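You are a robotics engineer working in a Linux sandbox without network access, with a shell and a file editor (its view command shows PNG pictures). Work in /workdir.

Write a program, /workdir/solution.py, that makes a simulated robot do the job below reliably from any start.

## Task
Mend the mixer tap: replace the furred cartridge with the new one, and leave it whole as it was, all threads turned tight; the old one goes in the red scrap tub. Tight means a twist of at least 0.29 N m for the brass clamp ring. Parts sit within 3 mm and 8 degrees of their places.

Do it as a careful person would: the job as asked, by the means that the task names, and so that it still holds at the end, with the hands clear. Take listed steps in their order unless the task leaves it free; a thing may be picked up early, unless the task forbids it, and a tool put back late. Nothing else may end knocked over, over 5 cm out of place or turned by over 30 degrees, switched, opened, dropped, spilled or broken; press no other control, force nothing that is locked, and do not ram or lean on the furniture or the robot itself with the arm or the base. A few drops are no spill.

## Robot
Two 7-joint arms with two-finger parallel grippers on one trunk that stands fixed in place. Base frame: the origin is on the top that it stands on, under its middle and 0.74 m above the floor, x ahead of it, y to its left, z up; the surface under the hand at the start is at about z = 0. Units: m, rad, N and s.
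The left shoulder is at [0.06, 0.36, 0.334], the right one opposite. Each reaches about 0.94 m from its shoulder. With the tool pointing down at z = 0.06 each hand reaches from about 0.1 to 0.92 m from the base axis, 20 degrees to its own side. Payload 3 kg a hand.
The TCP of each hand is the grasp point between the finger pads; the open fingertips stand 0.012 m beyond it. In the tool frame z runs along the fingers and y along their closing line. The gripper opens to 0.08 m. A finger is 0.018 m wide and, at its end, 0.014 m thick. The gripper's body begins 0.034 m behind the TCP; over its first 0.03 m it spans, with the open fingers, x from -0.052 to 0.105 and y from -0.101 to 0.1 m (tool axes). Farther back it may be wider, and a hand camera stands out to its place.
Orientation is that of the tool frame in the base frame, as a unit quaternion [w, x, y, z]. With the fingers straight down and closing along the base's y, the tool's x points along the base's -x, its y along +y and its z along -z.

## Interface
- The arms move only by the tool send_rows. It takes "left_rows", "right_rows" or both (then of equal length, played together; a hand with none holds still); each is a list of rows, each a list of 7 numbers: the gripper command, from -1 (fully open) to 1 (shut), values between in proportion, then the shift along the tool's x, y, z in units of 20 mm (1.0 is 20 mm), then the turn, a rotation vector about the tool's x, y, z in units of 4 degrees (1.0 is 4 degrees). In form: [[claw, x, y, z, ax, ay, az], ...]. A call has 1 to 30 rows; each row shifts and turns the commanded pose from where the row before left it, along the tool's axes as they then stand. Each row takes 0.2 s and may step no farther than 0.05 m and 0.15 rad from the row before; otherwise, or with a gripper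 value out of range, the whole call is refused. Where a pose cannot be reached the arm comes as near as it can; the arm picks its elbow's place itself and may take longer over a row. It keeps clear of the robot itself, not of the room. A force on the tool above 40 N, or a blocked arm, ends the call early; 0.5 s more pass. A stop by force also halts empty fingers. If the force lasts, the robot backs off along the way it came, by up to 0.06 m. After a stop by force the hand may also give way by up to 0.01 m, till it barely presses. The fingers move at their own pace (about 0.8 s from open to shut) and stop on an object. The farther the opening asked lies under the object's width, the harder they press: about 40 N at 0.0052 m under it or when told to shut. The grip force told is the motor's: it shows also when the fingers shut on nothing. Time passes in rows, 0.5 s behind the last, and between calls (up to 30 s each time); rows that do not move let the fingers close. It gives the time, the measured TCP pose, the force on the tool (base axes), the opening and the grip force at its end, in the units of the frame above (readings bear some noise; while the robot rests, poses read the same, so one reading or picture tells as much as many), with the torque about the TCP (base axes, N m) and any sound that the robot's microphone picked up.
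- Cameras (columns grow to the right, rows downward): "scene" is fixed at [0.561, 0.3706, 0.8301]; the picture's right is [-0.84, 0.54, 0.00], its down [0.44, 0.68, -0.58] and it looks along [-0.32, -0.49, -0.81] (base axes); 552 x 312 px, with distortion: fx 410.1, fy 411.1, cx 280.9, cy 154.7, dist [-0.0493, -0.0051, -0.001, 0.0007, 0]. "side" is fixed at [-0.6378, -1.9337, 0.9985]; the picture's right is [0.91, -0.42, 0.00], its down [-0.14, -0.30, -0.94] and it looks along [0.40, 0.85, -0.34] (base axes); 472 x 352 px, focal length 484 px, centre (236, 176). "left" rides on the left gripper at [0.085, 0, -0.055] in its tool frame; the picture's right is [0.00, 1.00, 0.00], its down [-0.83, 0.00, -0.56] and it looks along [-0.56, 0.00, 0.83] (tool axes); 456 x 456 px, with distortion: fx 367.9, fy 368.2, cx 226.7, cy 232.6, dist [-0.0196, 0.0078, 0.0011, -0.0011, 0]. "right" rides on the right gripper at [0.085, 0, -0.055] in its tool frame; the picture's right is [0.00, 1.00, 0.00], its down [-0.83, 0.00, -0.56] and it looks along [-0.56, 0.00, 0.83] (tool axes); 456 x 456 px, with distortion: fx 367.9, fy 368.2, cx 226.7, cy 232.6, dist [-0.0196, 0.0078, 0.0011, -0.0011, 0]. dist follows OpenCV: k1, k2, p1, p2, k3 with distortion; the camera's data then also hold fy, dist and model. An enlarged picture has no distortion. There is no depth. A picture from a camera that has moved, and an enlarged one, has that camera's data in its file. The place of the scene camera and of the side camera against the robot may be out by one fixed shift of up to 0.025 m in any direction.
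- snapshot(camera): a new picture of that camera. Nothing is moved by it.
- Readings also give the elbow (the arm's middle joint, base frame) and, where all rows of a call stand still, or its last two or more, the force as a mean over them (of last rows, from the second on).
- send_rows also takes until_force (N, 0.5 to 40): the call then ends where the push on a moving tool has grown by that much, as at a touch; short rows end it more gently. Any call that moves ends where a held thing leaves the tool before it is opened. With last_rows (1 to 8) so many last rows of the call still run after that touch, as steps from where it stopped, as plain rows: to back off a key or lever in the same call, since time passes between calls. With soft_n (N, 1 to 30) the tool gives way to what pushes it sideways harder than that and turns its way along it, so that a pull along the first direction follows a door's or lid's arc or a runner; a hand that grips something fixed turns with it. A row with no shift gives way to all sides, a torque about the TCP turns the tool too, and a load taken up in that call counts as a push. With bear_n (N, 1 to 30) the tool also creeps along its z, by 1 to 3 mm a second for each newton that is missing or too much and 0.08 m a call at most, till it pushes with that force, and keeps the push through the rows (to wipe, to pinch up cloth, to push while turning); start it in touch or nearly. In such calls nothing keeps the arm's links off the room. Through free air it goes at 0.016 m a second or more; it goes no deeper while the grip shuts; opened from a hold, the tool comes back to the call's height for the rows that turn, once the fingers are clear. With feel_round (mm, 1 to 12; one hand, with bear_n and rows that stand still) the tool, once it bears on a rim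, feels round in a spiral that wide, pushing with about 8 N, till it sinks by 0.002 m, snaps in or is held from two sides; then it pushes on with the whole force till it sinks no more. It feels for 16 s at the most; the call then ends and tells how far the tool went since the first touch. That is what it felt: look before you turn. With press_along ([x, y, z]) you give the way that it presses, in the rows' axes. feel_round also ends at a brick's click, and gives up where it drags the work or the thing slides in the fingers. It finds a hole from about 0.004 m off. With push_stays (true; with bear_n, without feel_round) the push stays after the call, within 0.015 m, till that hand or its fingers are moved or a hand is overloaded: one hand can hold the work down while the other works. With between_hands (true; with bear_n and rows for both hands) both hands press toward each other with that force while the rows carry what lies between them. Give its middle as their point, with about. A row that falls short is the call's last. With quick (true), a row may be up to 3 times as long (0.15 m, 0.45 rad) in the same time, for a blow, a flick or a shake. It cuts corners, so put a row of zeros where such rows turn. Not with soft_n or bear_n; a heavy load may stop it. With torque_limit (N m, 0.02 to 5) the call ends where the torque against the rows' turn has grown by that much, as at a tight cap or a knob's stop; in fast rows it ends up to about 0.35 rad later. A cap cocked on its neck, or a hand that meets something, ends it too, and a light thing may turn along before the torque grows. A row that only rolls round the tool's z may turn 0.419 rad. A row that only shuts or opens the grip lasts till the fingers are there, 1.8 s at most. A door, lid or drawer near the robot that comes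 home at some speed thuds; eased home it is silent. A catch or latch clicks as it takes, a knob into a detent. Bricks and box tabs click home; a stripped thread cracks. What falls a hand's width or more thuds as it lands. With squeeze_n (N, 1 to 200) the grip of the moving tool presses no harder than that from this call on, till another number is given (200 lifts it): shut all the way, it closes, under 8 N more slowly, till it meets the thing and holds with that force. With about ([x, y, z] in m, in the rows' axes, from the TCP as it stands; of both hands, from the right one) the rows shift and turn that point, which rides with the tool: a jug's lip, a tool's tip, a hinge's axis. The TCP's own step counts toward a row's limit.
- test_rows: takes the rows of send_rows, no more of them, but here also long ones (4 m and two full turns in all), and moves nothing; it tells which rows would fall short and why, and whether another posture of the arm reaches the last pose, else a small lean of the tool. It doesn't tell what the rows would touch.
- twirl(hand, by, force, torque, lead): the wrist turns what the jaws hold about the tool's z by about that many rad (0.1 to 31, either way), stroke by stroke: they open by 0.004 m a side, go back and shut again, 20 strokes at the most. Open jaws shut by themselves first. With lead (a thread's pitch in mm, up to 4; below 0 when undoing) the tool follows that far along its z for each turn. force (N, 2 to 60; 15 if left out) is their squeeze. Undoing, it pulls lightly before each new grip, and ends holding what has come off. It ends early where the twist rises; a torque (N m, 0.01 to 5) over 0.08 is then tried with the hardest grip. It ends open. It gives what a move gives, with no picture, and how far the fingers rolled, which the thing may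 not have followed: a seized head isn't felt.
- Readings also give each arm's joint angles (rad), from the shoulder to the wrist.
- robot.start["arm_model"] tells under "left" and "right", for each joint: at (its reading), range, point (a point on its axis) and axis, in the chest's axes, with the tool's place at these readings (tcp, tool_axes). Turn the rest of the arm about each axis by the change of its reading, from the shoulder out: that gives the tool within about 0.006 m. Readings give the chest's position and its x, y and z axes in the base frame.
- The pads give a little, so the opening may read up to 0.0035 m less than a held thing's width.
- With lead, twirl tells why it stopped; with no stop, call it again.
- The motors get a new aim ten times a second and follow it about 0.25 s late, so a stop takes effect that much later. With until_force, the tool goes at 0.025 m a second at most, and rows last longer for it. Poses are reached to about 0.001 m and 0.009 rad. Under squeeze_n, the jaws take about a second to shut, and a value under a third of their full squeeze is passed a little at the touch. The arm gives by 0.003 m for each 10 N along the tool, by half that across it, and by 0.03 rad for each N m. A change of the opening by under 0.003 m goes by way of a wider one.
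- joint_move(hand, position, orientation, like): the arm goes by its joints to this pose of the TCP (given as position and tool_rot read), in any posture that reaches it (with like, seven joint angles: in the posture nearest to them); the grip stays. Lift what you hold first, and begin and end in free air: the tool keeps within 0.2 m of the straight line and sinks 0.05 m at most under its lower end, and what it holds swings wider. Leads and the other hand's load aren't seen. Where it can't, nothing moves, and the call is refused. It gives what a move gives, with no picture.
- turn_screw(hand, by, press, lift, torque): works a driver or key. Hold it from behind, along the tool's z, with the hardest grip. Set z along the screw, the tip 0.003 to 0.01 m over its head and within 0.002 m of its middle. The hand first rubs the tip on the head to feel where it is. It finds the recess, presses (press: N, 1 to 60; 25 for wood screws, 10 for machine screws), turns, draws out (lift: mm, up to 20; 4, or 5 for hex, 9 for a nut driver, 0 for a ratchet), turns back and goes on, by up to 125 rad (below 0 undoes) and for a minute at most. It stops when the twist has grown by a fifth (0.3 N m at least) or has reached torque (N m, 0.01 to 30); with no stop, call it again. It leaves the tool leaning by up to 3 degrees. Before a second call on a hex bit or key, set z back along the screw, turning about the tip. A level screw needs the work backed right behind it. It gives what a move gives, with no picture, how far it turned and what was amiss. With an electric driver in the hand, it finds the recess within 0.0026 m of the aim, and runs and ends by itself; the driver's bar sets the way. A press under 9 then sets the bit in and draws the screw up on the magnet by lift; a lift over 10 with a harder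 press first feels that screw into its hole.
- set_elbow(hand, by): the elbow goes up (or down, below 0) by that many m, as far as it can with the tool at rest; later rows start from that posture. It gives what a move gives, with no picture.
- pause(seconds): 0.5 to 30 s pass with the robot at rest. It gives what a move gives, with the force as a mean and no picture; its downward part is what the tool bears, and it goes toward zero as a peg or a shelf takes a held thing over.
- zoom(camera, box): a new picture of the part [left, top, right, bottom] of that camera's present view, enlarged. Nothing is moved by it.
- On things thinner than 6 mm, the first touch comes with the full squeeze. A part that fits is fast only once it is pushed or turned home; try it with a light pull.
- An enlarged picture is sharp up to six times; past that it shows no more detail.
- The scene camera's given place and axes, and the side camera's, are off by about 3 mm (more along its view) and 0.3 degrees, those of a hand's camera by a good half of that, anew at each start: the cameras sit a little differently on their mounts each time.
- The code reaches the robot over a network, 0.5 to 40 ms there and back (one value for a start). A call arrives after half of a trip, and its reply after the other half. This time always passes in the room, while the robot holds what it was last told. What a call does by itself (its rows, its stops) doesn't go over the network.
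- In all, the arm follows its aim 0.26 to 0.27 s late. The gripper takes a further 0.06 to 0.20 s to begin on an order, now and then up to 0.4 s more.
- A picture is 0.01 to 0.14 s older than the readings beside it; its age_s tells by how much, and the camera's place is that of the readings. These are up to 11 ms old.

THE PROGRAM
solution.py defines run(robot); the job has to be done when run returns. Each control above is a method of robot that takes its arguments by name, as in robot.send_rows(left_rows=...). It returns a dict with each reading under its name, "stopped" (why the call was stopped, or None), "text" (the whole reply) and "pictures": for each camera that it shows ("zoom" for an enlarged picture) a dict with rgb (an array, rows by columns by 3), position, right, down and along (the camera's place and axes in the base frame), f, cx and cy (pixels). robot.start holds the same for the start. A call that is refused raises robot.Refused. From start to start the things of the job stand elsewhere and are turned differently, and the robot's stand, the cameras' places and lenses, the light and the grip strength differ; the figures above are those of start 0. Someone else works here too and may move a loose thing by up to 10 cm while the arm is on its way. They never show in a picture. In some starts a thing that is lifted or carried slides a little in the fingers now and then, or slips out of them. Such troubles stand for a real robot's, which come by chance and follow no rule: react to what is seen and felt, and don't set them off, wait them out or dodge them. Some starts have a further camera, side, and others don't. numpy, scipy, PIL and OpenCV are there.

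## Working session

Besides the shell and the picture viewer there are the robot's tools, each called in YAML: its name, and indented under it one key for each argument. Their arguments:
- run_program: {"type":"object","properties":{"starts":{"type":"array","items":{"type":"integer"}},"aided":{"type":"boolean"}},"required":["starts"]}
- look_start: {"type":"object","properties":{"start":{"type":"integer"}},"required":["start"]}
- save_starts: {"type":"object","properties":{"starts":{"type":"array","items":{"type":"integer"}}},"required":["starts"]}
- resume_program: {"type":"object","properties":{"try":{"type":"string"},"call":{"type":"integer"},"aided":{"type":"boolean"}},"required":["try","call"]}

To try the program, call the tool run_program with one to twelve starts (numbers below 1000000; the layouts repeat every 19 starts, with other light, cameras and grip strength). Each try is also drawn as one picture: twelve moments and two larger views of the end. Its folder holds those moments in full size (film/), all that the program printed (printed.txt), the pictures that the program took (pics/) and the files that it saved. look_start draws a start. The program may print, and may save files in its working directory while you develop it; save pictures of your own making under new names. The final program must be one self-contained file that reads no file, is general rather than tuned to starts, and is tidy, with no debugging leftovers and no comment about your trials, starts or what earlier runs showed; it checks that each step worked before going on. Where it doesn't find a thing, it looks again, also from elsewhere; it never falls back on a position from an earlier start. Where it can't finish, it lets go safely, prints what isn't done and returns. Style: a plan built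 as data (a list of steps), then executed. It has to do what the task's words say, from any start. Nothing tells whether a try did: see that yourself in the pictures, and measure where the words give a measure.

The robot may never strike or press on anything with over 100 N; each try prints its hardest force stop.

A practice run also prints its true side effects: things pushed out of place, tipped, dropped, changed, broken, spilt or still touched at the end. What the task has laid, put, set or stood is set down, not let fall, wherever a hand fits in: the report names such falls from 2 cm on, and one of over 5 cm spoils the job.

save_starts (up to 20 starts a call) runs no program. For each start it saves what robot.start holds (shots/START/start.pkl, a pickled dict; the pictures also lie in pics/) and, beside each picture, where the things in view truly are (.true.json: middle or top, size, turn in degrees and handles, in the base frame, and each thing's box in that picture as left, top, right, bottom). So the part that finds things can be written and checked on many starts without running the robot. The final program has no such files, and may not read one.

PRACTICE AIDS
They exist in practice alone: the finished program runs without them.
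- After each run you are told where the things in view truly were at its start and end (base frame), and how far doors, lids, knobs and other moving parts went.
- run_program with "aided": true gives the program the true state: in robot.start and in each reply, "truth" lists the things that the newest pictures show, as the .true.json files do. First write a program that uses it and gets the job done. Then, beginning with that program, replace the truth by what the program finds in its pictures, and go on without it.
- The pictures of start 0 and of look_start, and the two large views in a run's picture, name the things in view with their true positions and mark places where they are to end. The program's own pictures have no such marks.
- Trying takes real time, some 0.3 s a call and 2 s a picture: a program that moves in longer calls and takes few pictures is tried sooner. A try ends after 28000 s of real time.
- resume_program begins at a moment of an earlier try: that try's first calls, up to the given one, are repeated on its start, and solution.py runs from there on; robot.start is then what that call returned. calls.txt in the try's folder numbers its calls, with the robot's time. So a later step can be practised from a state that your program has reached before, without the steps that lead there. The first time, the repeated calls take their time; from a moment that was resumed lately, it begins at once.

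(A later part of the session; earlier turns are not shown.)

```bash
cd /workdir; ls -la runs/038_start26 runs/038_start2 runs/038_start23; cat dev/trace.py dev/show.sh dev/sm.py dev/ed.py dev/off.py dev/ld.py dev/inj2.py
```

```text
runs/038_start2:
total 9312
drwxr-xr-x   2 agent agent    4096 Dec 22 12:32 .
drwxr-xr-x 142 agent agent    4096 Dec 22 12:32 ..
-rw-r--r--   1 agent agent   97680 Jan  1  1970 calls.txt
-rw-r--r--   1 agent agent 1106944 Jan  1  1970 film.png
-rw-r--r--   1 agent agent  641544 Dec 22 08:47 log.txt
-rw-r--r--   1 agent agent 7563257 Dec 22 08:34 pics.pkl
-rw-r--r--   1 agent agent     579 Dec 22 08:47 printed.txt
-rw-r--r--   1 agent agent  105782 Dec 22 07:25 solution.py

runs/038_start23:
total 21376
drwxr-xr-x   2 agent agent     4096 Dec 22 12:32 .
drwxr-xr-x 142 agent agent     4096 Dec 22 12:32 ..
-rw-r--r--   1 agent agent    17107 Jan  1  1970 calls.txt
-rw-r--r--   1 agent agent  1121409 Jan  1  1970 film.png
-rw-r--r--   1 agent agent   102808 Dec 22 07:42 log.txt
-rw-r--r--   1 agent agent 20516902 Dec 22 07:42 pics.pkl
-rw-r--r--   1 agent agent      636 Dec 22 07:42 printed.txt
-rw-r--r--   1 agent agent   105782 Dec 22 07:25 solution.py

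runs/038_start26:
total 19036
drwxr-xr-x   2 agent agent     4096 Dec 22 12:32 .
drwxr-xr-x 142 agent agent     4096 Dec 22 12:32 ..
-rw-r--r--   1 agent agent    18752 Jan  1  1970 calls.txt
-rw-r--r--   1 agent agent  1229615 Jan  1  1970 film.png
-rw-r--r--   1 agent agent   110051 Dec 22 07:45 log.txt
-rw-r--r--   1 agent agent 18008609 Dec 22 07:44 pics.pkl
-rw-r--r--   1 agent agent      624 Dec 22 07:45 printed.txt
-rw-r--r--   1 agent agent   105782 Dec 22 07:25 solution.py


# ======== development tracing
import builtins, sys, pickle, time, traceback
np.set_printoptions(precision=4, suppress=True, linewidth=200)
_log=open('log.txt','w'); _T={}; _pics=[]; _tag=['']; _n=[0]; _t=[0.0]
def log(*a): builtins.print(f'[{_n[0]} {_t[0]:.0f}s]',*a,file=_log,flush=True)
_NAMES={'lever':'mixer lever'}
def print(*a):
    log('##',*a)
    e=sys.exc_info()[1]
    if e is not None and not isinstance(e,Trouble) and type(e).__name__!='Refused': log(traceback.format_exc()); builtins.print('CRASH',repr(e))
    if a[0].startswith((' ','Not','The')): builtins.print(*a)
def true_spot(part):
    t=_T.get(_NAMES.get(part.name,part.name))
    if t is None: return None
    yaw=t['yaw']-90; c=np.array(t['centre'][:2])
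    if part.handle: c=c-0.0335*heading(yaw)
    return np.r_[c,t['foot_top_z'][0],yaw]
class _Robot:
    def __init__(s,r): s.r=r; s.start=r.start; s.Refused=r.Refused
    def __getattr__(s,name):
        def call(**k):
            try: rep=getattr(s.r,name)(**k)
            except s.r.Refused as e: log('REFUSED',name,str(e)[:200]); raise
            _n[0]+=1; _t[0]=rep.get('time',_t[0])
            for t in rep.get('truth') or []:
                if 'tilt' not in t or 'centre' not in t: continue
                o=_T.get(t['name']); h=_job[0].hand.held
                if o and norm(np.array(o['centre'])-t['centre'])>0.006 and not(h and _NAMES.get(h.name,h.name)==t['name']) and (o['centre'][2]<0.05 or t['centre'][2]<0.05): log('MOVED',t['name'],o['centre'],'->',t['centre'],t['yaw'],'tilt',t['tilt'])
                _T[t['name']]=t
            if name in('snapshot','zoom'):
                j=_job[0]; pic=dict(list(rep['pictures'].values())[0]); pic['rgb']=cv2.imencode('.png',np.asarray(pic['rgb'],np.uint8))[1]
                with open('pics.pkl','ab') as f: pickle.dump(dict(n=_n[0],tag=_tag[0],kind=name,pic=pic,pose=j.arm.pose,gap=j.arm.gap,mount=j.hand.mount,truth=rep.get('truth'),held=j.hand.held and j.hand.held.name,foot=j.hand.foot,twist=j.hand.twist,tap=j.room.tap,tint=j.room.table_tint,spots={p.name:(p.place,p.spot) for p in j.parts.values()}),f)
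            elif name=='test_rows':
                if 'fall short' in rep['text']: log('   test:',rep['text'][rep['text'].index('fall short'):][:130])
            elif 'left_position' in rep:
                o={a:b for a,b in k.items() if not a.endswith('rows') and a not in('position','orientation','like','hand')}
                rows=k.get('left_rows',[]); w,x,y,z=rep['left_tool_rot']
                e=(Rotation.from_quat([x,y,z,w])*Rotation.from_matrix(DOWN)).as_euler('ZYX',degrees=True)
                log('    ',name[:4],len(rows),o or '',np.array(rep['left_position']),e.round(1),'F',rep.get('left_mean force',rep['left_ft_force']),'T',rep['left_wrist_torque'][2],'gap',rep['left_finger_gap'],('gf',rep['left_finger_force']) if 'squeeze_n' in k and rows[0][0]==1 else '',('STOP '+rep['stopped'][:160]) if rep['stopped'] else '',('HEARD '+str(rep['heard'])) if rep.get('heard') else '', ('q'+str(np.round(rep['left_joint angles'],1))) if len(rows)>4 and not o or name=='joint_move' else '', rep['text'][:400].replace('\n',' ') if 'feel_round' in k else '')
            return rep
        return call
_job=[None]; _init=Job.__init__
def _new(s,robot): _job[0]=s; _init(s,robot)
Job.__init__=_new
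def _tr(part):
    t=_T.get(_NAMES.get(part.name,part.name)); return None if t is None else (true_spot(part),t['tilt'])
def _wrapf(name,show):
    f=globals()[name]
    def g(*a):
        r=f(*a)
        try: log(name,*show(a,r))
        except Exception as e: log('TRACE',name,repr(e))
        return r
    globals()[name]=g
def _hand(a,r):
    v,part,pose,foot,twist=a; t=_tr(part)
    return part.name,'shift',(1000*r[0]).round(1),'seen',round(r[1],2),*(() if t is None else ('true',(1000*(axes(pose).T@(t[0][:3]-pose[:3])-foot)).round(1),round(wrap(t[0][3]-pose[3]-twist),1),'tilt',t[1]))
_wrapf('measure_in_hand',_hand)
_wrapf('recognise',lambda a,r:(a[1].name,'at',a[2][:2],'score',round(r[0],2),'lie',r[1] and (a[1].lies+list(a[1].leans)).index(r[1]),r[2],'was',a[1].spot,'true',_T.get(_NAMES.get(a[1].name,a[1].name),{}).get('centre'),_tr(a[1])))
_wrapf('measure_on_tap',lambda a,r:(a[1].name,'rise',round(1000*r[0],1),'seen',round(r[1],2),'true',_tr(a[1])))
_wrapf('recognise_lean',lambda a,r:(a[1].name,r and (r[0].angles,r[1]),_tr(a[1])))
_wrapf('find_tub',lambda a,r:(r,_T.get('red scrap tub',{}).get('centre')))
_wrapf('adjust_tap',lambda a,r:(len(a[0]),r))
_wrapf('find_plates',lambda a,r:([(float(round(s,1)),p.round(3).tolist()) for s,p in r],))
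def _tagged(cls,name):
    f=getattr(cls,name)
    def g(s,*a):
        old=_tag[0]; _tag[0]=name+''.join(' '+x.name for x in a if isinstance(x,Part))
        try: return f(s,*a)
        finally:
            _tag[0]=old
            if name=='find_window': log('window',s.window)
    setattr(cls,name,g)
for _m in ('sees_on_tap','find','pick_up','look_for_tub','over_tub','find_window','tip_over'): _tagged(Job,_m)
_tagged(Hand,'look_at_load')
_run=run
def run(robot):
    try: _run(_Robot(robot))
    except Exception as e: log(traceback.format_exc()); builtins.print("CRASH",repr(e))
#!/bin/bash
awk -v a=$2 -v b=$3 '{n=substr($1,2)+0; if(n>=a&&n<=b) print}' /workdir/runs/$1/log.txt | sed -E 's/STOP stopped in /STOP /; s/\(left hand\): //; s/the force on the tool changed by as much as was asked.*(HEARD.*)?/touch \1/; s/ +/ /g; s/\{.squeeze_n.: 200\}/fingers/' | cut -c1-${4:-200}
import sys,glob,re
for d in sorted(glob.glob(f'/workdir/runs/{sys.argv[1]}_*'),key=lambda s:int(s.split('start')[1])):
    L=open(d+'/log.txt').read().splitlines(); print('==',d.split('/')[-1]); last=None; t=[]
    for l in L:
        if '## ' in l and not re.search(r'##  |## Not|## The',l): t.append(re.match(r'\[\d+ (\d+)',l).group(1))
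        s=None
        if re.search(r'##  |## Not|Traceback|Error|REFUSED',l): s=l[:150]
        elif 'STOP' in l and 'as much as was asked' not in l and 'torque' not in l and 'left the tool' not in l: s=l[:l.index('F [')][:80]+l[l.index('STOP'):][:100]
        elif 'MOVED' in l and '-v' in sys.argv: s=l[:120]
        if s and s.split(']',1)[1]!=last: print('  ',re.sub(' +',' ',s)); last=s.split(']',1)[1]
    print('   times',*t,L[-1].split(']')[0][1:],'| tests failed',sum('test:' in l for l in L))
import re
def sub(f,a,b,cnt=1):
    f='/workdir/src/'+f+'.py'; s=open(f).read(); assert a in s,(f,a); open(f,'w').write(s.replace(a,b,cnt))
def subdef(f,name,new):
    f='/workdir/src/'+f+'.py'; s=open(f).read(); m=re.search(r'^( *)def '+name+r'\(',s,re.M); assert m,(f,name)
    i=m.start(); ind=m.group(1)
    m2=re.compile(r'\n\n+(?='+ind+r'(?:def |@|# ---|class )|\S)|\n*\Z').search(s,i)
    new=new.strip('\n')
    open(f,'w').write(s[:i]+new+s[m2.start():] if new else s[:i]+s[m2.end():])
exec(open('dev/vis.py').read())
import pickle
class Fake:
    class Refused(Exception): pass
    def __init__(s): s.start=pickle.load(open('shots/0/start.pkl','rb'))
    def test_rows(s,**k): return {'text':''}
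def job_at(run,idx=-1):
    P=pics(run); r=P[idx]; j=Job(Fake()); j.room.tap=r['tap']; j.room.table_tint=r['tint']; j.hand.mount=r['mount']
    T={}
    for q in P[:len(P)+idx+1 if idx<0 else idx+1]:
        for k,t in q['tr'].items():
            if 'centre' in t: T[k]=t
    t=T['red scrap tub']; j.room.tub=np.r_[t['centre'][:2],0,t['yaw']]
    for p in j.parts.values():
        p.place,p.spot=r['spots'][p.name]
    return j,P,T
def charted(run,idx=-1):
    j,P,T=job_at(run,idx); first=[]
    for r in P:
        if r['tap'] is not None and abs(r['mount']).sum()>0: break
        if r['kind']=='snapshot' and r['pose'][2]>0.4: first.append(View(r['pic']))
    q=next(r for r in P if abs(r['mount']).sum()>0); keep={p.name:(p.place,p.spot) for p in j.parts.values()}
    for p in j.parts.values(): p.place,p.spot=q['spots'][p.name]
    j.room.chart(first)
    for p in j.parts.values(): p.place,p.spot=keep[p.name]
    return j,P,T
import pickle,glob,os
def load(*names):
    src=''.join(open(f).read() for f in sorted(glob.glob('/workdir/src/*.py')))
    g={'__name__':'sol'}; import sys,types
    m=types.ModuleType('sol'); sys.modules['sol']=m; exec(compile(src,'sol','exec'),m.__dict__); return m.__dict__
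def d14(s): return pickle.load(open(f'/workdir/runs/014_start{s}/data.pkl','rb'))
S14=(0,1,2,4,5,11,12,17)
import cv2,numpy as np
def pics(path):
    out=[]
    with open(f'/workdir/runs/{path}/pics.pkl','rb') as f:
        while True:
            try: r=pickle.load(f)
            except EOFError: return out
            r['pic']['rgb']=cv2.imdecode(r['pic']['rgb'],1); r['run']=path; r['tr']={t['name']:t for t in r['truth'] or []}; out.append(r)


# ======== development: slips made on purpose over the tap
import random
_send=Arm.send; _rng=[None]; _left=[3]; _done=set()
def _slipping(s,rows,**o):
    j=_job[0]
    if _rng[0] is None: _rng[0]=random.Random(int(1e5*s.robot.start['left_position'][0])+int(1e5*s.robot.start['right_position'][1]))
    p=j.hand.held
    if s.side=='left' and p and _left[0] and not o and s.claw==1 and norm(s.aim[:2]-j.room.tap[:2])<0.012 and s.aim[2]>0.16:
        up=len(rows)>=2 and rows[-1][3]<-0.35 and abs(rows[-1][1])+abs(rows[-1][2])<0.05
        still=len(rows)==2 and not any(rows[0][1:])
        if (up or still) and (p.name,up) not in _done:
            _done.add((p.name,up))
            if _rng[0].random()<(0.4 if up else 0.3):
                _left[0]-=1
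                rows=[r if i<len(rows)-1 else [1-(j.hand.opening+0.014)/0.04]+r[1:] for i,r in enumerate(rows)]
                _send(s,rows+[[rows[-1][0],0,0,0,0,0,0]]*3); _send(s,[[1,0,0,0,0,0,0]],squeeze_n=200); print('  SLIP MADE '+p.name+(' going up' if up else ' over the tap')); return
    _send(s,rows,**o)
Arm.send=_slipping
```

```bash
cd /workdir; python3 dev/sm.py 038 -v 2>&1 | cut -c1-220 | head -150
```

```text
== 038_start2
   [276 280s] ## SLIP MADE furred cartridge going up
   [277 281s] ## the furred cartridge has left the fingers
   [292 298s] ## the fingers did not find the furred cartridge
   [293 300s] MOVED furred cartridge [-0.011, -0.143, 0.136] -> [-0.082, -0.199, 0.017] 169.0 tilt 90
   [295 302s] MOVED furred cartridge [-0.079, -0.199, 0.017] -> [-0.069, -0.201, 0.017] 169.0 tilt 90
   [969 369s] ## no way to the furred cartridge
   [4301 782s] ## Not done: put the furred cartridge in the scrap tub; look at the new cartridge; fit the new cartridge; set the brass clamp ring on its 
   times 0 2 33 66 99 129 255 4301 782s | tests failed 3924
== 038_start9
   [163 226s] ## SLIP MADE brass clamp ring going up
   [164 227s] ## the brass clamp ring has left the fingers
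   [186 244s] send 14 [0.34 0.0001 0.1265] [-105.3 0.5 -0.2] STOP stopped in row 4 (left hand): the force on the tool passed its limit at 40 N (the readings are 
   [193 252s] send 14 [0.34 0.0004 0.1256] [-86.9 -0.2 -0. ] STOP stopped in row 6 (left hand): the force on the tool passed its limit at 40 N (the readings are 
   [465 570s] ## tightened to 0.46 N m
   [522 637s] ## SLIP MADE chrome dome over the tap
   [524 639s] ## the chrome dome has left the fingers
   [589 720s] ## the chrome dome is nowhere to be seen
   [666 821s] ## SLIP MADE lever over the tap
   [668 822s] ## the lever has left the fingers
   times 0 3 33 67 97 126 286 330 336 380 420 576 615 793 906 756 911s | tests failed 13
== 038_start16
   [82 109s] ## SLIP MADE red stop ring going up
   [83 111s] ## the red stop ring has left the fingers
   [214 278s] ## SLIP MADE furred cartridge going up
   [215 280s] ## the furred cartridge has left the fingers
   [485 546s] ## tightened to 0.44 N m
   [563 647s] ## the lever has left the fingers
   times 0 3 32 66 94 142 254 323 327 381 421 552 586 625 710 607 716s | tests failed 70
== 038_start20
   [96 63s] ## the lever has left the fingers
   [331 374s] ## SLIP MADE new cartridge over the tap
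   [333 376s] ## the new cartridge has left the fingers
   [380 411s] MOVED new cartridge [0.341, 0.199, 0.026] -> [0.343, 0.201, 0.018] 0.0 tilt 90
   [401 442s] MOVED new cartridge [0.342, 0.201, 0.018] -> [0.342, 0.185, 0.064] 86.0 tilt 8
   [402 446s] MOVED new cartridge [0.342, 0.185, 0.064] -> [0.343, 0.186, 0.043] 86.0 tilt 8
   [403 447s] MOVED new cartridge [0.343, 0.186, 0.043] -> [0.343, 0.181, 0.036] 93.0 tilt 0
   [667 748s] ## tightened to 0.42 N m
   [769 873s] ## the lever has to be taken anew
   [787 902s] ## the lever has left the fingers
   [813 947s] ## SLIP MADE lever over the tap
   [815 949s] ## the lever has left the fingers
   times 0 3 35 72 110 137 301 342 345 502 542 754 785 826 978 849 982s | tests failed 98
== 038_start23
   [229 269s] ## SLIP MADE furred cartridge going up
   [230 270s] ## the furred cartridge has left the fingers
   [313 365s] ## the new cartridge has to be taken anew
   [335 392s] ## SLIP MADE new cartridge over the tap
   [337 393s] ## the new cartridge has left the fingers
   [411 431s] ## the new cartridge is nowhere to be seen
   [794 682s] ## Not done: fit the new cartridge; set the brass clamp ring on its thread; tighten the brass clamp ring; fit the red stop ring; fit the ch
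   times 0 3 28 64 97 126 247 313 316 794 682s | tests failed 318
== 038_start26
   [156 222s] ## SLIP MADE brass clamp ring going up
   [157 223s] ## the brass clamp ring has left the fingers
   [276 355s] ## the new cartridge has to be taken anew
   [303 396s] ## the new cartridge has left the fingers
   [328 436s] ## SLIP MADE new cartridge over the tap
   [330 438s] ## the new cartridge has left the fingers
   [572 503s] MOVED new cartridge [0.597, 0.296, 0.018] -> [0.604, 0.292, 0.017] -25.0 tilt 90
   [574 505s] MOVED new cartridge [0.604, 0.292, 0.017] -> [0.61, 0.289, 0.018] 154.0 tilt 90
   [586 518s] ## the hand met something on its way down
   [608 556s] ## the new cartridge has left the fingers
   [634 585s] MOVED new cartridge [0.118, -0.111, 0.016] -> [0.105, -0.114, 0.017] 58.0 tilt 95
   [634 585s] MOVED furred cartridge [0.054, -0.161, 0.04] -> [-0.008, -0.169, 0.04] -101.0 tilt 0
   [634 585s] MOVED red scrap tub [0.054, -0.16, 0.02] -> [-0.004, -0.17, 0.02] -68.0 tilt 0
   [689 659s] MOVED new cartridge [0.223, -0.136, 0.018] -> [0.23, -0.137, 0.017] -51.0 tilt 90
   [720 712s] ## the new cartridge does not stand up
   [760 769s] MOVED new cartridge [0.22, -0.134, 0.017] -> [0.226, -0.134, 0.017] -49.0 tilt 90
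   [763 773s] ## the new cartridge has left the fingers
   [865 926s] ## the new cartridge does not stand up
   [870 934s] ## Not done: fit the new cartridge; set the brass clamp ring on its thread; tighten the brass clamp ring; fit the red stop ring; fit the ch
   times 0 4 32 64 92 120 266 310 312 870 934s | tests failed 204
```

```bash
cd /workdir; dev/show.sh 038_start26 268 306 170 | grep -v test:; echo ......; dev/show.sh 038_start26 600 640 190 | grep -v test:
```

```text
[268 341s] send 5 [ 0.2074 -0.0414 0.2006] [-109.8 0.1 0.1] F [-0.7, 0.4, -1.6] T -0.01 gap 0.0082 q[-0.5 0.8 1.7 2.5 -1. 1.1 0. ] 
[270 345s] send 5 [ 0.2201 -0.1204 0.2006] [-141.1 -0.2 0.2] F [-0.6, 0.2, -0.2] T 0.01 gap 0.0082 q[-0.2 0.9 1.5 2.3 -1. 1.1 -0.5] 
[271 346s] send 3 [ 0.2208 -0.1209 0.133 ] [-141. -0.2 0.2] F [-0.6, 0.1, 0.3] T 0.01 gap 0.0082 
[272 349s] send 11 {'until_force': 3.0} [ 0.2203 -0.1204 0.0793] [-141. -0.2 0.2] F [-0.5, -0.4, -1.2] T 0.01 gap 0.0082 
[273 351s] send 30 {'until_force': 3.0} [ 0.2207 -0.1201 0.073 ] [-141. -0.2 0.2] F [-0.2, 0.6, 0.1] T 0.05 gap 0.0082 STOP row 9 touch 
[274 352s] send 1 fingers [ 0.2207 -0.1201 0.0729] [-141. -0.2 0.2] F [-0.12, -0.15, -0.28] T 0.0 gap 0.0281 
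[275 354s] send 3 [ 0.2207 -0.1201 0.0849] [-141. -0.2 0.2] F [0.6, 0.6, -0.2] T 0.0 gap 0.0281 
[276 355s] send 3 [ 0.2201 -0.1212 0.123 ] [-141. -0.2 0.2] F [-0.2, -1.0, -0.1] T -0.02 gap 0.0281 
[276 355s] ## the new cartridge has to be taken anew
[277 356s] send 1 fingers [ 0.2201 -0.1212 0.1229] [-141. -0.2 0.2] F [-0.23, 0.17, 0.04] T 0.03 gap 0.0402 
[279 359s] send 16 {'until_force': 20} [ 0.2205 -0.1202 0.1997] [-141. -0.2 0.2] F [-0.6, 0.0, 0.5] T -0.03 gap 0.0402 
[280 360s] send 1 fingers [ 0.2206 -0.1203 0.1996] [-140.8 0. -0.1] F [0.05, 0.07, -0.08] T 0.02 gap 0.0482 
[282 366s] send 23 [ 0.2203 -0.1198 0.2004] [27.9 -0.5 0.2] F [0.3, 0.1, -0.4] T -0.02 gap 0.0482 q[ 0. 0.2 1.2 2.3 -0.3 0.8 2. ] 
[283 367s] send 3 [ 0.2201 -0.1207 0.1426] [27.7 -0.1 -0. ] F [-0.4, -0.3, 0.8] T -0.02 gap 0.0482 
[284 368s] send 2 [ 0.2203 -0.1204 0.1422] [27.7 -0.1 -0. ] F [0.16, -0.44, -0.01] T 0.01 gap 0.0482 
[285 368s] find_tub None [0.055, -0.16, 0.02]
[286 368s] recognise new cartridge at [ 0.2163 -0.1233] score 0.71 lie 0 [ 0.221 -0.1202 0. 308. ] was [ 0.2207 -0.1204 0. -130.2026] true [0.222, -0.121, 0.036] (array([
[287 371s] send 1 fingers [ 0.2203 -0.1204 0.1422] [27.7 -0.1 -0. ] F [-0.07, -0.08, 0.1] T -0.02 gap 0.0482 
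[289 378s] send 30 [ 0.2204 -0.1201 0.15 ] [172.4 0.2 -0.2] F [-0.3, 0.8, 0.0] T 0.01 gap 0.0482 q[-0.1 0.8 1.4 2.3 -1. 1. -1.3] 
[290 381s] send 13 [ 0.2203 -0.1201 0.1501] [75.9 0.1 -0.1] F [0.2, -0.7, 0.9] T 0.01 gap 0.0482 q[-0.1 1. 1.4 2.3 -1.2 1.1 -2.9] 
[291 382s] send 1 [ 0.2205 -0.1203 0.143 ] [76. 0.1 -0.1] F [0.6, 0.4, -0.3] T -0.03 gap 0.0482 
[292 383s] send 2 [ 0.2204 -0.1202 0.1432] [76. 0.1 -0.1] F [-0.12, -0.3, -0.11] T -0.01 gap 0.0482 
[293 383s] find_tub None [0.055, -0.16, 0.02]
[294 383s] recognise new cartridge at [ 0.2195 -0.1233] score 0.72 lie 0 [ 0.2212 -0.1204 0. 308. ] was [ 0.221 -0.1202 0. 308. ] true [0.222, -0.121, 0.036] (array([ 0.2
[295 386s] send 3 [ 0.2205 -0.1204 0.0914] [76. 0.1 -0.1] F [0.4, 0.1, -0.2] T 0.01 gap 0.0482 
[296 388s] send 8 {'until_force': 4} [ 0.2212 -0.1197 0.0535] [76. 0.1 -0.1] F [0.3, -0.1, -0.6] T 0.0 gap 0.0482 
[297 388s] send 1 [ 0.2213 -0.1197 0.0525] [76. 0.1 -0.1] F [-0.2, 0.5, 0.0] T -0.03 gap 0.0482 
[298 390s] send 1 fingers [ 0.2213 -0.1197 0.0525] [76. 0.1 -0.1] F [-0.06, 0.08, 0.16] T 0.01 gap 0.0229 ('gf', 33.0) 
[299 391s] send 3 [ 0.2207 -0.1196 0.0639] [76. 0.1 -0.1] F [-0.5, 0.7, -0.1] T 0.02 gap 0.0229 
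[300 392s] send 3 [ 0.2205 -0.1197 0.1018] [76. 0.1 -0.1] F [-0.6, -0.2, -0.5] T 0.02 gap 0.0229 
[302 395s] send 30 [ 0.2545 -0.0866 0.1998] [141.6 -0.1 -0.3] F [0.1, -0.6, -0.4] T -0.02 gap 0.0 STOP row 14 the held thing left the tool; the commanded pose is now the 
[303 396s] send 4 [ 0.2546 -0.0866 0.1997] [141.6 -0.1 -0.3] F [0.02, -0.11, 0.17] T 0.0 gap 0.0 
[303 396s] ## the new cartridge has left the fingers
[304 397s] send 1 fingers [ 0.2546 -0.0866 0.1997] [141.6 -0.1 -0.3] F [0.11, 0.32, 0.27] T -0.01 gap 0.0242 
[306 398s] send 1 {'until_force': 20} [ 0.2546 -0.0866 0.1997] [141.6 -0.1 -0.3] F [-0.1, -0.1, 0.5] T 0.0 gap 0.0242 
......
[600 535s] send 8 {'until_force': 4} [0.6187 0.304 0.02 ] [63.9 0.4 0.2] F [0.3, 0.1, 0.0] T 0.0 gap 0.0579 
[601 536s] send 1 [0.6188 0.3039 0.0192] [63.9 0.4 0.2] F [0.0, -0.8, -0.3] T 0.0 gap 0.0579 
[602 536s] send 1 [0.6191 0.3028 0.0181] [63.9 -0.1 -0.2] F [-0.5, -0.4, -0.3] T 0.02 gap 0.0579 
[603 538s] send 1 fingers [0.6191 0.3027 0.0181] [63.5 -0.1 -0.2] F [-0.02, -0.13, 0.03] T 0.02 gap 0.0338 ('gf', 33.3) 
[604 539s] send 3 [0.6193 0.3024 0.03 ] [63.5 -0.1 -0.2] F [0.4, 0.6, -1.0] T 0.0 gap 0.0338 
[605 540s] send 3 [0.6184 0.3031 0.0679] [63.5 -0.1 -0.2] F [-0.6, 0.1, 0.0] T 0.0 gap 0.0338 
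[607 555s] send 28 [ 0.2136 -0.1493 0.1476] [-122.7 0.7 0.2] F [-0.2, -0.1, 0.0] T 0.01 gap 0.0001 STOP row 28 the held thing left the tool; the commanded pose is now the measured one HEARD 
[608 556s] send 4 [ 0.2137 -0.1492 0.1477] [-122.6 0.6 0.2] F [-0.23, -0.08, -0.13] T 0.04 gap 0.0001 
[608 556s] ## the new cartridge has left the fingers
[609 557s] send 1 fingers [ 0.2137 -0.1492 0.1476] [-122.6 0.6 0.2] F [0.17, 0.03, -0.18] T 0.02 gap 0.0341 
[611 560s] send 11 {'until_force': 20} [ 0.2136 -0.1478 0.2003] [-122.6 0.6 0.2] F [-0.5, -0.8, -0.4] T 0.02 gap 0.0341 
[613 563s] send 11 [ 0.2238 -0.1503 0.28 ] [-72. 18.9 0. ] F [0.6, -0.6, -1.0] T 0.02 gap 0.0341 q[ 0.5 0.3 0.8 1.9 -0.2 1.4 0.1] 
[614 564s] send 2 [ 0.2236 -0.15 0.28 ] [-72.1 19. -0.1] F [0.32, 0.15, -0.12] T 0.0 gap 0.0341 
[615 564s] find_tub [ 0.0666 -0.1609 0. 98.7649] [0.054, -0.16, 0.02]
[616 564s] recognise new cartridge at [ 0.1251 -0.1165] score 0.52 lie 1 [ 0.1226 -0.1131 0. -85.4775] was [ 0.2198 -0.1398 0. -122.4164] true [0.118, -0.109, 0.017] (array([ 0.118, -0.109, 
[617 566s] send 1 fingers [ 0.2235 -0.15 0.2799] [-72.1 19. -0.1] F [-0.01, -0.17, -0.04] T -0.01 gap 0.0582 
[618 568s] join 0 [ 0.2235 -0.1517 0.2798] [-72.3 19. 0.1] F [-0.5, -0.1, 0.5] T -0.03 gap 0.0582 q[ 0.1 0.6 1.3 1.9 -0.5 1.5 0.4] 
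[619 569s] send 1 fingers [ 0.2234 -0.1517 0.2796] [-72.3 19.1 0. ] F [-0.27, 0.06, -0.27] T -0.03 gap 0.0582 
[620 570s] send 1 fingers [ 0.2235 -0.1517 0.2796] [-72.3 19.1 0. ] F [0.18, -0.26, -0.26] T 0.0 gap 0.0582 
[621 571s] send 1 fingers [ 0.2234 -0.1517 0.2796] [-72.3 19.1 0. ] F [0.05, 0.17, -0.14] T 0.0 gap 0.0439 
[622 572s] send 1 fingers [ 0.2234 -0.1517 0.2795] [-72.3 19.1 0. ] F [0.07, -0.06, -0.27] T 0.03 gap 0.0339 
[623 573s] send 1 fingers [ 0.2235 -0.1517 0.2795] [-72.3 19.1 0. ] F [0.25, -0.21, 0.09] T -0.05 gap 0.0239 
[625 575s] send 6 [ 0.1194 -0.075 0.2801] [-105.3 -0.1 0.3] F [0.3, 0.1, 0.4] T 0.01 gap 0.0239 q[-0.4 0.7 2. 2.4 -0.7 1.1 0.2] 
[626 577s] send 7 [ 0.1194 -0.0749 0.1073] [-105.2 0.2 0.1] F [-0.9, 0.1, -0.3] T 0.02 gap 0.0239 q[ 0. 0.6 1.3 2.5 -1. 0.7 0.3] 
[627 578s] send 2 [ 0.1195 -0.0748 0.1073] [-105.2 0.1 0.1] F [0.21, -0.14, -0.39] T -0.01 gap 0.0239 
[628 578s] find_tub None [0.054, -0.16, 0.02]
[629 578s] recognise new cartridge at [ 0.1225 -0.1056] score 0.6 lie 1 [ 0.1194 -0.1151 0. -86.1552] was [ 0.1226 -0.1131 0. -85.4775] true [0.118, -0.109, 0.017] (array([ 0.118, -0.109, -0
[630 580s] send 3 [ 0.117 -0.0768 0.0548] [-106.3 0.3 -0. ] F [-1.1, 0.0, -0.4] T 0.0 gap 0.0239 
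[631 582s] send 8 {'until_force': 4} [ 0.1174 -0.0773 0.0205] [-106.3 0.2 -0. ] F [0.2, 0.2, -0.9] T 0.04 gap 0.0239 
[632 583s] send 1 [ 0.1166 -0.0772 0.0191] [-106.3 0.3 0. ] F [-0.6, 0.2, -0.2] T 0.03 gap 0.0239 
[633 584s] send 1 [ 0.1175 -0.0775 0.018 ] [-106.3 -0.3 0. ] F [0.6, -0.1, -0.1] T -0.02 gap 0.0239 
[634 585s] MOVED new cartridge [0.118, -0.111, 0.016] -> [0.105, -0.114, 0.017] 58.0 tilt 95
[634 585s] MOVED furred cartridge [0.054, -0.161, 0.04] -> [-0.008, -0.169, 0.04] -101.0 tilt 0
[634 585s] MOVED red scrap tub [0.054, -0.16, 0.02] -> [-0.004, -0.17, 0.02] -68.0 tilt 0
[634 585s] send 1 fingers [ 0.1174 -0.0775 0.0182] [-106.3 -0.4 -0. ] F [0.12, 0.11, 0.69] T -0.01 gap 0.0087 ('gf', 33.6) 
[635 586s] send 3 [ 0.1176 -0.077 0.0298] [-106.1 -0.2 0.1] F [-0.2, -0.5, 0.2] T -0.02 gap 0.0087 
[636 587s] send 3 [ 0.1172 -0.0768 0.0682] [-106.3 -0.3 0. ] F [0.7, -0.7, -0.7] T -0.01 gap 0.0087 
[638 595s] send 6 [ 0.1965 -0.0825 0.15 ] [-83.7 -0.1 -0.1] F [0.3, 0.6, -1.4] T 0.02 gap 0.0087 q[-0.2 0.5 1.4 2.5 -0.8 0.8 0.4] 
[639 596s] send 3 [ 0.1965 -0.0825 0.0785] [-83.7 -0.2 -0. ] F [-0.7, 0.2, -0.4] T -0.02 gap 0.0087 
[640 598s] send 11 {'until_force': 3.0} [ 0.1963 -0.0822 0.024 ] [-83.8 -0.2 -0. ] F [-0.8, 0.4, 1.0] T 0.0 gap 0.0087 
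```

```bash
cd /workdir; dev/show.sh 038_start26 641 770 170 | grep -v test: | grep -v find_tub
```

```text
[641 601s] send 19 {'until_force': 3.0} [ 0.1965 -0.0819 0.018 ] [-83.7 -0.2 -0. ] F [-0.6, -0.2, 0.1] T -0.01 gap 0.0087 STOP row 9 touch 
[642 602s] send 1 fingers [ 0.1965 -0.0819 0.0179] [-83.7 -0.2 -0. ] F [0.06, 0.09, -0.03] T -0.03 gap 0.0284 
[643 603s] send 3 [ 0.1967 -0.0825 0.0306] [-83.7 -0.2 -0. ] F [-0.8, 0.3, 0.0] T -0.02 gap 0.0284 
[644 604s] send 4 [ 0.1961 -0.082 0.0874] [-83.7 -0.2 -0. ] F [-0.4, -0.2, 0.2] T 0.01 gap 0.0284 
[645 606s] send 1 fingers [ 0.1961 -0.082 0.0873] [-83.7 -0.2 -0. ] F [-0.01, 0.0, 0.08] T 0.03 gap 0.0583 
[646 606s] send 1 fingers [ 0.1961 -0.082 0.0873] [-83.7 -0.2 -0. ] F [0.04, 0.15, 0.1] T -0.01 gap 0.0583 
[647 607s] send 1 fingers [ 0.1961 -0.082 0.0873] [-83.7 -0.2 -0. ] F [0.38, 0.08, -0.15] T 0.01 gap 0.0583 
[649 608s] send 4 [ 0.2013 -0.1313 0.15 ] [-83.7 0.3 -0.2] F [0.2, -0.1, -0.5] T 0.03 gap 0.0583 
[650 609s] send 2 [ 0.2014 -0.1299 0.1072] [-83.7 0.1 -0.1] F [0.8, -0.6, -0.7] T 0.0 gap 0.0583 
[651 610s] send 2 [ 0.2016 -0.1298 0.1072] [-83.7 0.1 -0.1] F [0.1, 0.29, 0.1] T -0.02 gap 0.0583 
[653 610s] recognise new cartridge at [ 0.2004 -0.123 ] score 0.59 lie 1 [ 0.2016 -0.129 0. -85.4436] was [ 0.2007 -0.1195 0. -83.5714] true [0.2, -0.123, 0.018] (array([
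[654 612s] send 1 fingers [ 0.2016 -0.1298 0.1072] [-83.7 0.1 -0.1] F [-0.11, -0.14, -0.08] T 0.03 gap 0.0583 
[656 614s] send 3 [ 0.2022 -0.1391 0.1496] [-85.2 -0.1 -0.1] F [0.1, -0.3, 0.0] T 0.02 gap 0.0583 
[657 615s] send 2 [ 0.203 -0.1402 0.1074] [-85.5 0.1 -0.2] F [-0.3, -0.7, 0.2] T 0.0 gap 0.0583 
[658 616s] send 2 [ 0.203 -0.1401 0.1076] [-85.5 0. -0.2] F [-0.33, -0.04, 0.17] T -0.02 gap 0.0583 
[660 616s] recognise new cartridge at [ 0.2018 -0.1261] score 0.58 lie 1 [ 0.2015 -0.1287 0. -85.1381] was [ 0.2016 -0.129 0. -85.4436] true [0.2, -0.123, 0.018] (array([
[661 618s] send 3 [ 0.2024 -0.1402 0.0554] [-85.1 0.3 -0.2] F [-0.3, -0.1, 1.0] T 0.0 gap 0.0583 
[662 620s] send 8 {'until_force': 4} [ 0.2014 -0.1399 0.02 ] [-85.2 0.2 -0.2] F [-0.1, 0.2, 0.5] T -0.02 gap 0.0583 
[663 621s] send 1 [ 0.2014 -0.1397 0.0188] [-85.2 0.2 -0.2] F [0.5, -0.2, -0.4] T 0.0 gap 0.0583 
[664 622s] send 1 [ 0.2033 -0.1402 0.018 ] [-85.1 0.2 -0.2] F [-0.5, 1.0, 0.2] T -0.04 gap 0.0583 
[665 623s] send 1 [ 0.2023 -0.1389 0.0178] [-85.2 -0.5 0.1] F [-0.3, -0.3, -0.5] T 0.01 gap 0.0583 
[666 624s] send 1 fingers [ 0.2023 -0.139 0.0177] [-85.2 -0.5 0.1] F [0.07, -0.02, 0.05] T 0.01 gap 0.0334 ('gf', 33.1) 
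[667 626s] send 3 [ 0.2023 -0.1392 0.0303] [-85.2 -0.5 0.1] F [-0.1, 0.0, -0.7] T -0.01 gap 0.0334 
[668 627s] send 3 [ 0.2028 -0.1392 0.0687] [-85.2 -0.5 0.1] F [-0.7, 0.3, -0.2] T 0.0 gap 0.0334 
[670 636s] send 8 [ 0.2136 -0.1483 0.1498] [-122.2 -0.1 -0.1] F [0.3, 0.3, 0.4] T -0.01 gap 0.0334 q[ 0. 0.7 1.3 2.2 -0.9 0.9 -0.2] 
[671 637s] send 3 [ 0.2136 -0.1474 0.0776] [-122.1 -0.1 0.1] F [-0.6, 0.3, -1.1] T 0.03 gap 0.0334 
[672 640s] send 11 {'until_force': 3.0} [ 0.2146 -0.1484 0.0239] [-122.1 -0.1 -0.1] F [0.1, 0.7, -0.2] T -0.01 gap 0.0333 
[673 642s] send 18 {'until_force': 3.0} [ 0.2139 -0.1487 0.0178] [-122.1 -0.1 -0.1] F [0.5, 0.0, -0.5] T -0.01 gap 0.0333 STOP row 8 touch 
[674 643s] send 1 fingers [ 0.2139 -0.1487 0.0178] [-122.1 -0.1 -0.1] F [-0.21, 0.32, -0.09] T -0.03 gap 0.0515 
[675 644s] send 3 [ 0.2141 -0.1484 0.0297] [-122.1 -0.1 -0.1] F [-1.4, 0.4, 0.4] T -0.01 gap 0.0515 
[676 646s] send 4 [ 0.2142 -0.1484 0.0877] [-122.1 -0.1 0.1] F [0.1, -0.3, 0.1] T 0.0 gap 0.0515 
[677 647s] send 1 fingers [ 0.2142 -0.1484 0.0876] [-122.1 -0.1 -0.1] F [-0.23, -0.39, 0.21] T -0.01 gap 0.0577 
[678 648s] send 1 fingers [ 0.2142 -0.1485 0.0876] [-122.1 -0.1 -0.1] F [0.03, -0.06, -0.34] T -0.05 gap 0.0577 
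[679 648s] send 1 fingers [ 0.2142 -0.1485 0.0875] [-122.1 -0.1 -0.1] F [-0.17, -0.04, -0.28] T 0.02 gap 0.0577 
[681 650s] send 4 [ 0.2139 -0.1486 0.1502] [-137.2 0. 0.3] F [-0.4, 0.3, -0.4] T 0.01 gap 0.0577 
[682 651s] send 2 [ 0.214 -0.1492 0.1071] [-137. 0. 0.3] F [0.4, 0.3, 0.2] T -0.01 gap 0.0577 
[683 652s] send 2 [ 0.2141 -0.149 0.1074] [-137. 0. 0.3] F [0.05, -0.36, 0.01] T -0.01 gap 0.0577 
[685 652s] recognise new cartridge at [ 0.2261 -0.1379] score 0.62 lie 1 [ 0.2216 -0.1412 0. -123.5384] was [ 0.2195 -0.1398 0. -122.0217] true [0.223, -0.136, 0.018] (ar
[686 654s] send 3 [ 0.2157 -0.1501 0.0547] [-138.7 0.1 0. ] F [0.2, -0.1, -0.3] T 0.0 gap 0.0577 
[687 656s] send 8 {'until_force': 4} [ 0.2154 -0.1505 0.0196] [-138.7 0.1 0. ] F [0.9, -0.5, 0.3] T -0.01 gap 0.0577 
[688 657s] send 1 [ 0.2157 -0.1503 0.0185] [-138.7 0.1 0. ] F [0.4, 0.0, 0.7] T -0.03 gap 0.0577 
[689 659s] MOVED new cartridge [0.223, -0.136, 0.018] -> [0.23, -0.137, 0.017] -51.0 tilt 90
[689 659s] send 1 fingers [ 0.2157 -0.1504 0.0185] [-138.7 0.1 0. ] F [-0.06, -0.04, 0.0] T 0.03 gap 0.0337 ('gf', 33.1) 
[690 660s] send 3 [ 0.2155 -0.1497 0.0305] [-138.7 -0. 0.1] F [0.3, 0.2, -0.9] T -0.03 gap 0.0337 
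[691 661s] send 3 [ 0.2157 -0.1495 0.0685] [-138.7 -0. 0.1] F [-0.1, 0.4, -0.6] T 0.0 gap 0.0337 
[693 672s] send 20 [0.5874 0.3108 0.1499] [-54.8 -0. 0.2] F [-0.1, 0.5, -1.0] T 0.0 gap 0.0336 q[-1.1 0.6 1.2 2.2 -0.8 0.8 -0.3] 
[694 673s] send 3 [0.5872 0.3095 0.0784] [-54.9 -0. 0.2] F [-0.3, 0.8, -0.3] T 0.01 gap 0.0336 
[695 676s] send 11 {'until_force': 3.0} [0.5877 0.3106 0.0252] [-54.9 -0. 0.2] F [1.1, 0.2, -0.4] T -0.01 gap 0.0336 
[696 678s] send 19 {'until_force': 3.0} [0.5876 0.3105 0.0181] [-54.9 -0. 0.2] F [0.2, -0.4, 0.8] T 0.01 gap 0.0336 STOP row 9 touch 
[697 679s] send 1 fingers [0.5875 0.3105 0.0181] [-54.9 -0. 0.2] F [0.07, 0.07, 0.16] T 0.0 gap 0.0518 
[698 680s] send 3 [0.5877 0.3103 0.0298] [-54.9 0. 0.3] F [0.5, 0.4, 0.4] T -0.02 gap 0.0518 
[699 682s] send 4 [0.5877 0.3103 0.0867] [-54.4 -0.2 0.4] F [0.7, -0.5, -0.1] T -0.01 gap 0.0518 
[700 683s] send 1 fingers [0.5877 0.3103 0.0867] [-54.4 -0.2 0.2] F [-0.07, -0.03, 0.08] T 0.0 gap 0.0581 
[701 684s] send 1 fingers [0.5877 0.3104 0.0867] [-54.4 -0.2 0.2] F [-0.2, -0.05, 0.11] T -0.02 gap 0.0581 
[702 684s] send 1 fingers [0.5877 0.3103 0.0867] [-54.4 -0.2 0.2] F [0.17, 0.2, -0.09] T -0.03 gap 0.0581 
[704 685s] send 1 [0.5873 0.3107 0.1072] [-54.5 -0.3 0. ] F [-0.7, 0.2, 0.4] T -0.02 gap 0.0581 
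[705 686s] send 2 [0.5874 0.3107 0.1072] [-54.4 -0.2 -0.2] F [0.0, -0.45, 0.16] T -0.03 gap 0.0581 
[707 686s] recognise new cartridge at [0.5784 0.3247] score 0.61 lie 1 [ 0.5801 0.3227 0. -56.4756] was [ 0.5814 0.3194 0. -54.7367] true [0.576, 0.326, 0.017] (array([ 0
[708 688s] send 3 [0.5857 0.3137 0.0546] [-56.2 -0.5 -0.1] F [0.2, 0.1, 0.0] T -0.01 gap 0.0581 
[709 690s] send 8 {'until_force': 4} [0.5856 0.3138 0.0195] [-56.2 -0.5 -0.1] F [0.5, -0.5, 0.0] T 0.0 gap 0.0581 
[710 691s] send 1 [0.5858 0.3136 0.0184] [-56.2 -0.5 -0.1] F [-0.1, -0.5, -0.1] T 0.02 gap 0.0581 
[711 693s] send 1 fingers [0.5858 0.3136 0.0184] [-56.2 -0.5 -0.1] F [0.02, -0.06, 0.02] T 0.0 gap 0.0334 ('gf', 33.3) 
[712 694s] send 3 [0.5859 0.3133 0.0301] [-56.2 -0.5 -0.1] F [0.4, 0.6, -0.8] T 0.01 gap 0.0334 
[713 695s] send 3 [0.5864 0.3139 0.0687] [-56.2 -0.5 -0.1] F [0.1, 0.6, -0.5] T 0.0 gap 0.0334 
[715 703s] send 1 [0.5864 0.3111 0.0789] [-54.2 -0.6 -0.1] F [-0.5, 0.1, -0.8] T 0.0 gap 0.0334 
[716 706s] send 11 {'until_force': 3.0} [0.5863 0.3109 0.0252] [-54.2 -0.6 -0.1] F [-0.8, 0.6, -0.3] T 0.02 gap 0.0334 
[717 708s] send 19 {'until_force': 3.0} [0.5862 0.3105 0.0185] [-54.2 -0.6 -0.1] F [-0.2, 0.4, 0.4] T -0.02 gap 0.0334 STOP row 9 touch 
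[718 709s] send 1 fingers [0.5861 0.3105 0.0184] [-54.2 -0.6 -0.1] F [-0.15, 0.02, 0.2] T 0.02 gap 0.0514 
[719 710s] send 3 [0.5869 0.3109 0.0306] [-54.3 -0.6 -0.1] F [-0.8, -0.4, -0.1] T 0.01 gap 0.0514 
[720 712s] send 4 [0.5862 0.3117 0.0859] [-54.2 -0.6 -0.1] F [0.1, 0.3, -0.5] T -0.02 gap 0.0514 
[720 712s] ## the new cartridge does not stand up
[721 713s] send 1 fingers [0.5862 0.3113 0.0864] [-54.2 -0.6 -0.1] F [0.13, 0.01, 0.37] T 0.02 gap 0.0634 
[723 718s] send 23 {'until_force': 20} [0.5865 0.3115 0.1993] [-54.2 -0.6 -0.1] F [-1.1, -0.1, -0.3] T 0.01 gap 0.0634 
[724 719s] send 1 fingers [0.5865 0.3115 0.1993] [-54.2 -0.6 -0.1] F [-0.01, -0.17, 0.13] T 0.01 gap 0.0576 
[725 719s] send 1 fingers [0.5865 0.3115 0.1993] [-54.2 -0.6 -0.1] F [0.13, 0.09, -0.04] T 0.03 gap 0.0576 
[726 720s] send 1 fingers [0.5865 0.3115 0.1993] [-54.2 -0.6 -0.1] F [-0.05, -0.02, -0.05] T 0.0 gap 0.0576 
[728 722s] send 4 [0.5856 0.3107 0.1055] [-54.4 0.3 -0. ] F [0.3, 0.3, 0.9] T -0.01 gap 0.0576 
[729 722s] send 2 [0.5855 0.3112 0.1057] [-54.3 0.3 -0. ] F [-0.27, 0.15, 0.07] T 0.04 gap 0.0576 
[731 722s] recognise new cartridge at [0.5778 0.3224] score 0.61 lie 1 [ 0.5804 0.3193 0. -54.3867] was [ 0.5799 0.3192 0. -54.4256] true [0.576, 0.323, 0.017] (array([ 0
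[732 725s] send 3 [0.5856 0.3118 0.0536] [-54.3 0.3 -0. ] F [-0.5, -0.5, -0.3] T 0.01 gap 0.0576 
[733 726s] send 1 [0.587 0.3106 0.0549] [-54.3 0.3 -0. ] F [0.5, 1.1, 0.3] T 0.0 gap 0.0576 
[734 728s] send 8 {'until_force': 4} [0.5878 0.3102 0.0203] [-54.3 0.3 -0. ] F [0.7, 0.1, 0.6] T 0.01 gap 0.0576 
[735 728s] send 1 [0.5878 0.3104 0.0187] [-54.3 0.3 -0. ] F [-1.4, -0.3, -0.3] T 0.02 gap 0.0576 
[736 729s] send 1 [0.5866 0.3106 0.0187] [-54.3 0.3 -0. ] F [-0.1, -0.5, -1.0] T 0.03 gap 0.0576 
[737 731s] send 1 fingers [0.5873 0.3105 0.0187] [-54.7 0.1 -0.1] F [-0.15, 0.0, 0.11] T 0.0 gap 0.0336 ('gf', 33.0) 
[738 732s] send 3 [0.5871 0.3111 0.0303] [-54.6 0.1 -0.1] F [0.1, 0.5, -0.6] T 0.0 gap 0.0336 
[739 733s] send 3 [0.5869 0.3103 0.0681] [-54.8 0.1 -0.1] F [0.1, -0.3, -0.7] T 0.01 gap 0.0336 
[741 745s] send 20 [ 0.2128 -0.1473 0.1504] [-122.4 0. 0.2] F [0.7, -0.3, -0.2] T 0.02 gap 0.0336 q[ 0.1 0.6 1.2 2.2 -0.9 0.9 -0.3] 
[742 746s] send 3 [ 0.2126 -0.1483 0.0799] [-122.4 0. 0.2] F [-0.1, 0.4, -0.3] T 0.01 gap 0.0336 
[743 749s] send 11 {'until_force': 3.0} [ 0.213 -0.1491 0.026 ] [-122.4 0. 0. ] F [0.5, 0.0, -0.9] T 0.0 gap 0.0336 
[744 751s] send 19 {'until_force': 3.0} [ 0.2136 -0.1488 0.0187] [-122.2 0. 0. ] F [0.2, 0.3, 0.6] T 0.0 gap 0.0336 STOP row 10 touch 
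[745 752s] send 1 fingers [ 0.2127 -0.1485 0.0186] [-122.2 0. 0. ] F [-0.07, -0.1, -0.08] T 0.0 gap 0.0522 
[746 754s] send 3 [ 0.2129 -0.1485 0.0305] [-122.2 0. 0.2] F [-0.5, 0.0, 0.9] T 0.04 gap 0.0522 
[747 755s] send 4 [ 0.2135 -0.1486 0.0869] [-122.2 0. 0.2] F [0.3, -1.3, 0.8] T -0.03 gap 0.0522 
[748 756s] send 1 fingers [ 0.2135 -0.1486 0.0869] [-122.2 0. 0.2] F [0.21, -0.12, 0.02] T 0.02 gap 0.0586 
[749 757s] send 1 fingers [ 0.2135 -0.1486 0.0869] [-122.2 0. 0.2] F [-0.15, -0.07, -0.1] T 0.0 gap 0.0586 
[750 758s] send 1 fingers [ 0.2135 -0.1486 0.0869] [-122.2 0. 0.2] F [0.12, 0.02, -0.02] T 0.02 gap 0.0586 
[752 759s] send 4 [ 0.2137 -0.1481 0.1504] [-137.4 -0.1 0.1] F [0.5, -1.1, -0.1] T -0.04 gap 0.0586 
[753 760s] send 2 [ 0.213 -0.1478 0.1065] [-137.4 -0. 0.1] F [-0.4, -0.5, -0.8] T 0.0 gap 0.0586 
[754 761s] send 2 [ 0.2133 -0.1477 0.1067] [-137.3 -0. 0.1] F [0.24, -0.04, -0.25] T 0.01 gap 0.0586 
[756 761s] recognise new cartridge at [ 0.2226 -0.1378] score 0.61 lie 1 [ 0.2185 -0.139 0. -123.0322] was [ 0.2195 -0.1394 0. -121.9211] true [0.22, -0.134, 0.017] (arra
[757 764s] send 3 [ 0.2119 -0.1483 0.0546] [-138.1 -0.1 -0.1] F [-0.9, -0.2, -0.4] T -0.01 gap 0.0586 
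[758 766s] send 8 {'until_force': 4} [ 0.2118 -0.1479 0.0197] [-138.1 0. -0.1] F [-0.1, -0.3, -0.2] T -0.04 gap 0.0586 
[759 767s] send 1 [ 0.2119 -0.1479 0.0189] [-138.1 0. -0.1] F [-0.3, -0.2, -0.5] T 0.0 gap 0.0586 
[760 769s] MOVED new cartridge [0.22, -0.134, 0.017] -> [0.226, -0.134, 0.017] -49.0 tilt 90
[760 769s] send 1 fingers [ 0.2118 -0.1479 0.0189] [-138.1 0. -0.1] F [-0.08, 0.23, 0.14] T 0.05 gap 0.0334 ('gf', 32.4) 
[761 770s] send 3 [ 0.2113 -0.1477 0.0306] [-138.1 0. -0.1] F [0.1, -0.5, -0.9] T 0.0 gap 0.0334 
[762 772s] send 3 [ 0.212 -0.1471 0.0686] [-138.2 -0. 0.1] F [0.2, 0.3, -0.1] T -0.01 gap 0.0001 STOP row 3 the held thing left the tool; the commanded pose is now the me
[763 773s] send 4 [ 0.212 -0.1471 0.0686] [-138.2 -0. 0.1] F [0.16, 0.07, -0.03] T 0.03 gap 0.0001 
[763 773s] ## the new cartridge has left the fingers
[764 774s] send 1 fingers [ 0.212 -0.1471 0.0686] [-138.2 -0. 0.1] F [0.31, -0.03, 0.01] T 0.01 gap 0.0339 
[766 780s] send 27 {'until_force': 20} [ 0.2119 -0.1471 0.2004] [-138.2 0.1 0.1] F [-0.6, 0.4, 0.5] T -0.01 gap 0.0339 
[768 784s] send 13 [ 0.2234 -0.1509 0.2807] [-72.2 19. 0.1] F [-0.4, 0.6, -0.1] T -0.02 gap 0.0339 q[ 0.2 0.5 1.2 1.9 -0.4 1.4 0.3] 
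[769 785s] send 2 [ 0.2237 -0.1508 0.2803] [-72.2 19. 0.1] F [0.3, -0.11, -0.22] T -0.02 gap 0.0339 
```

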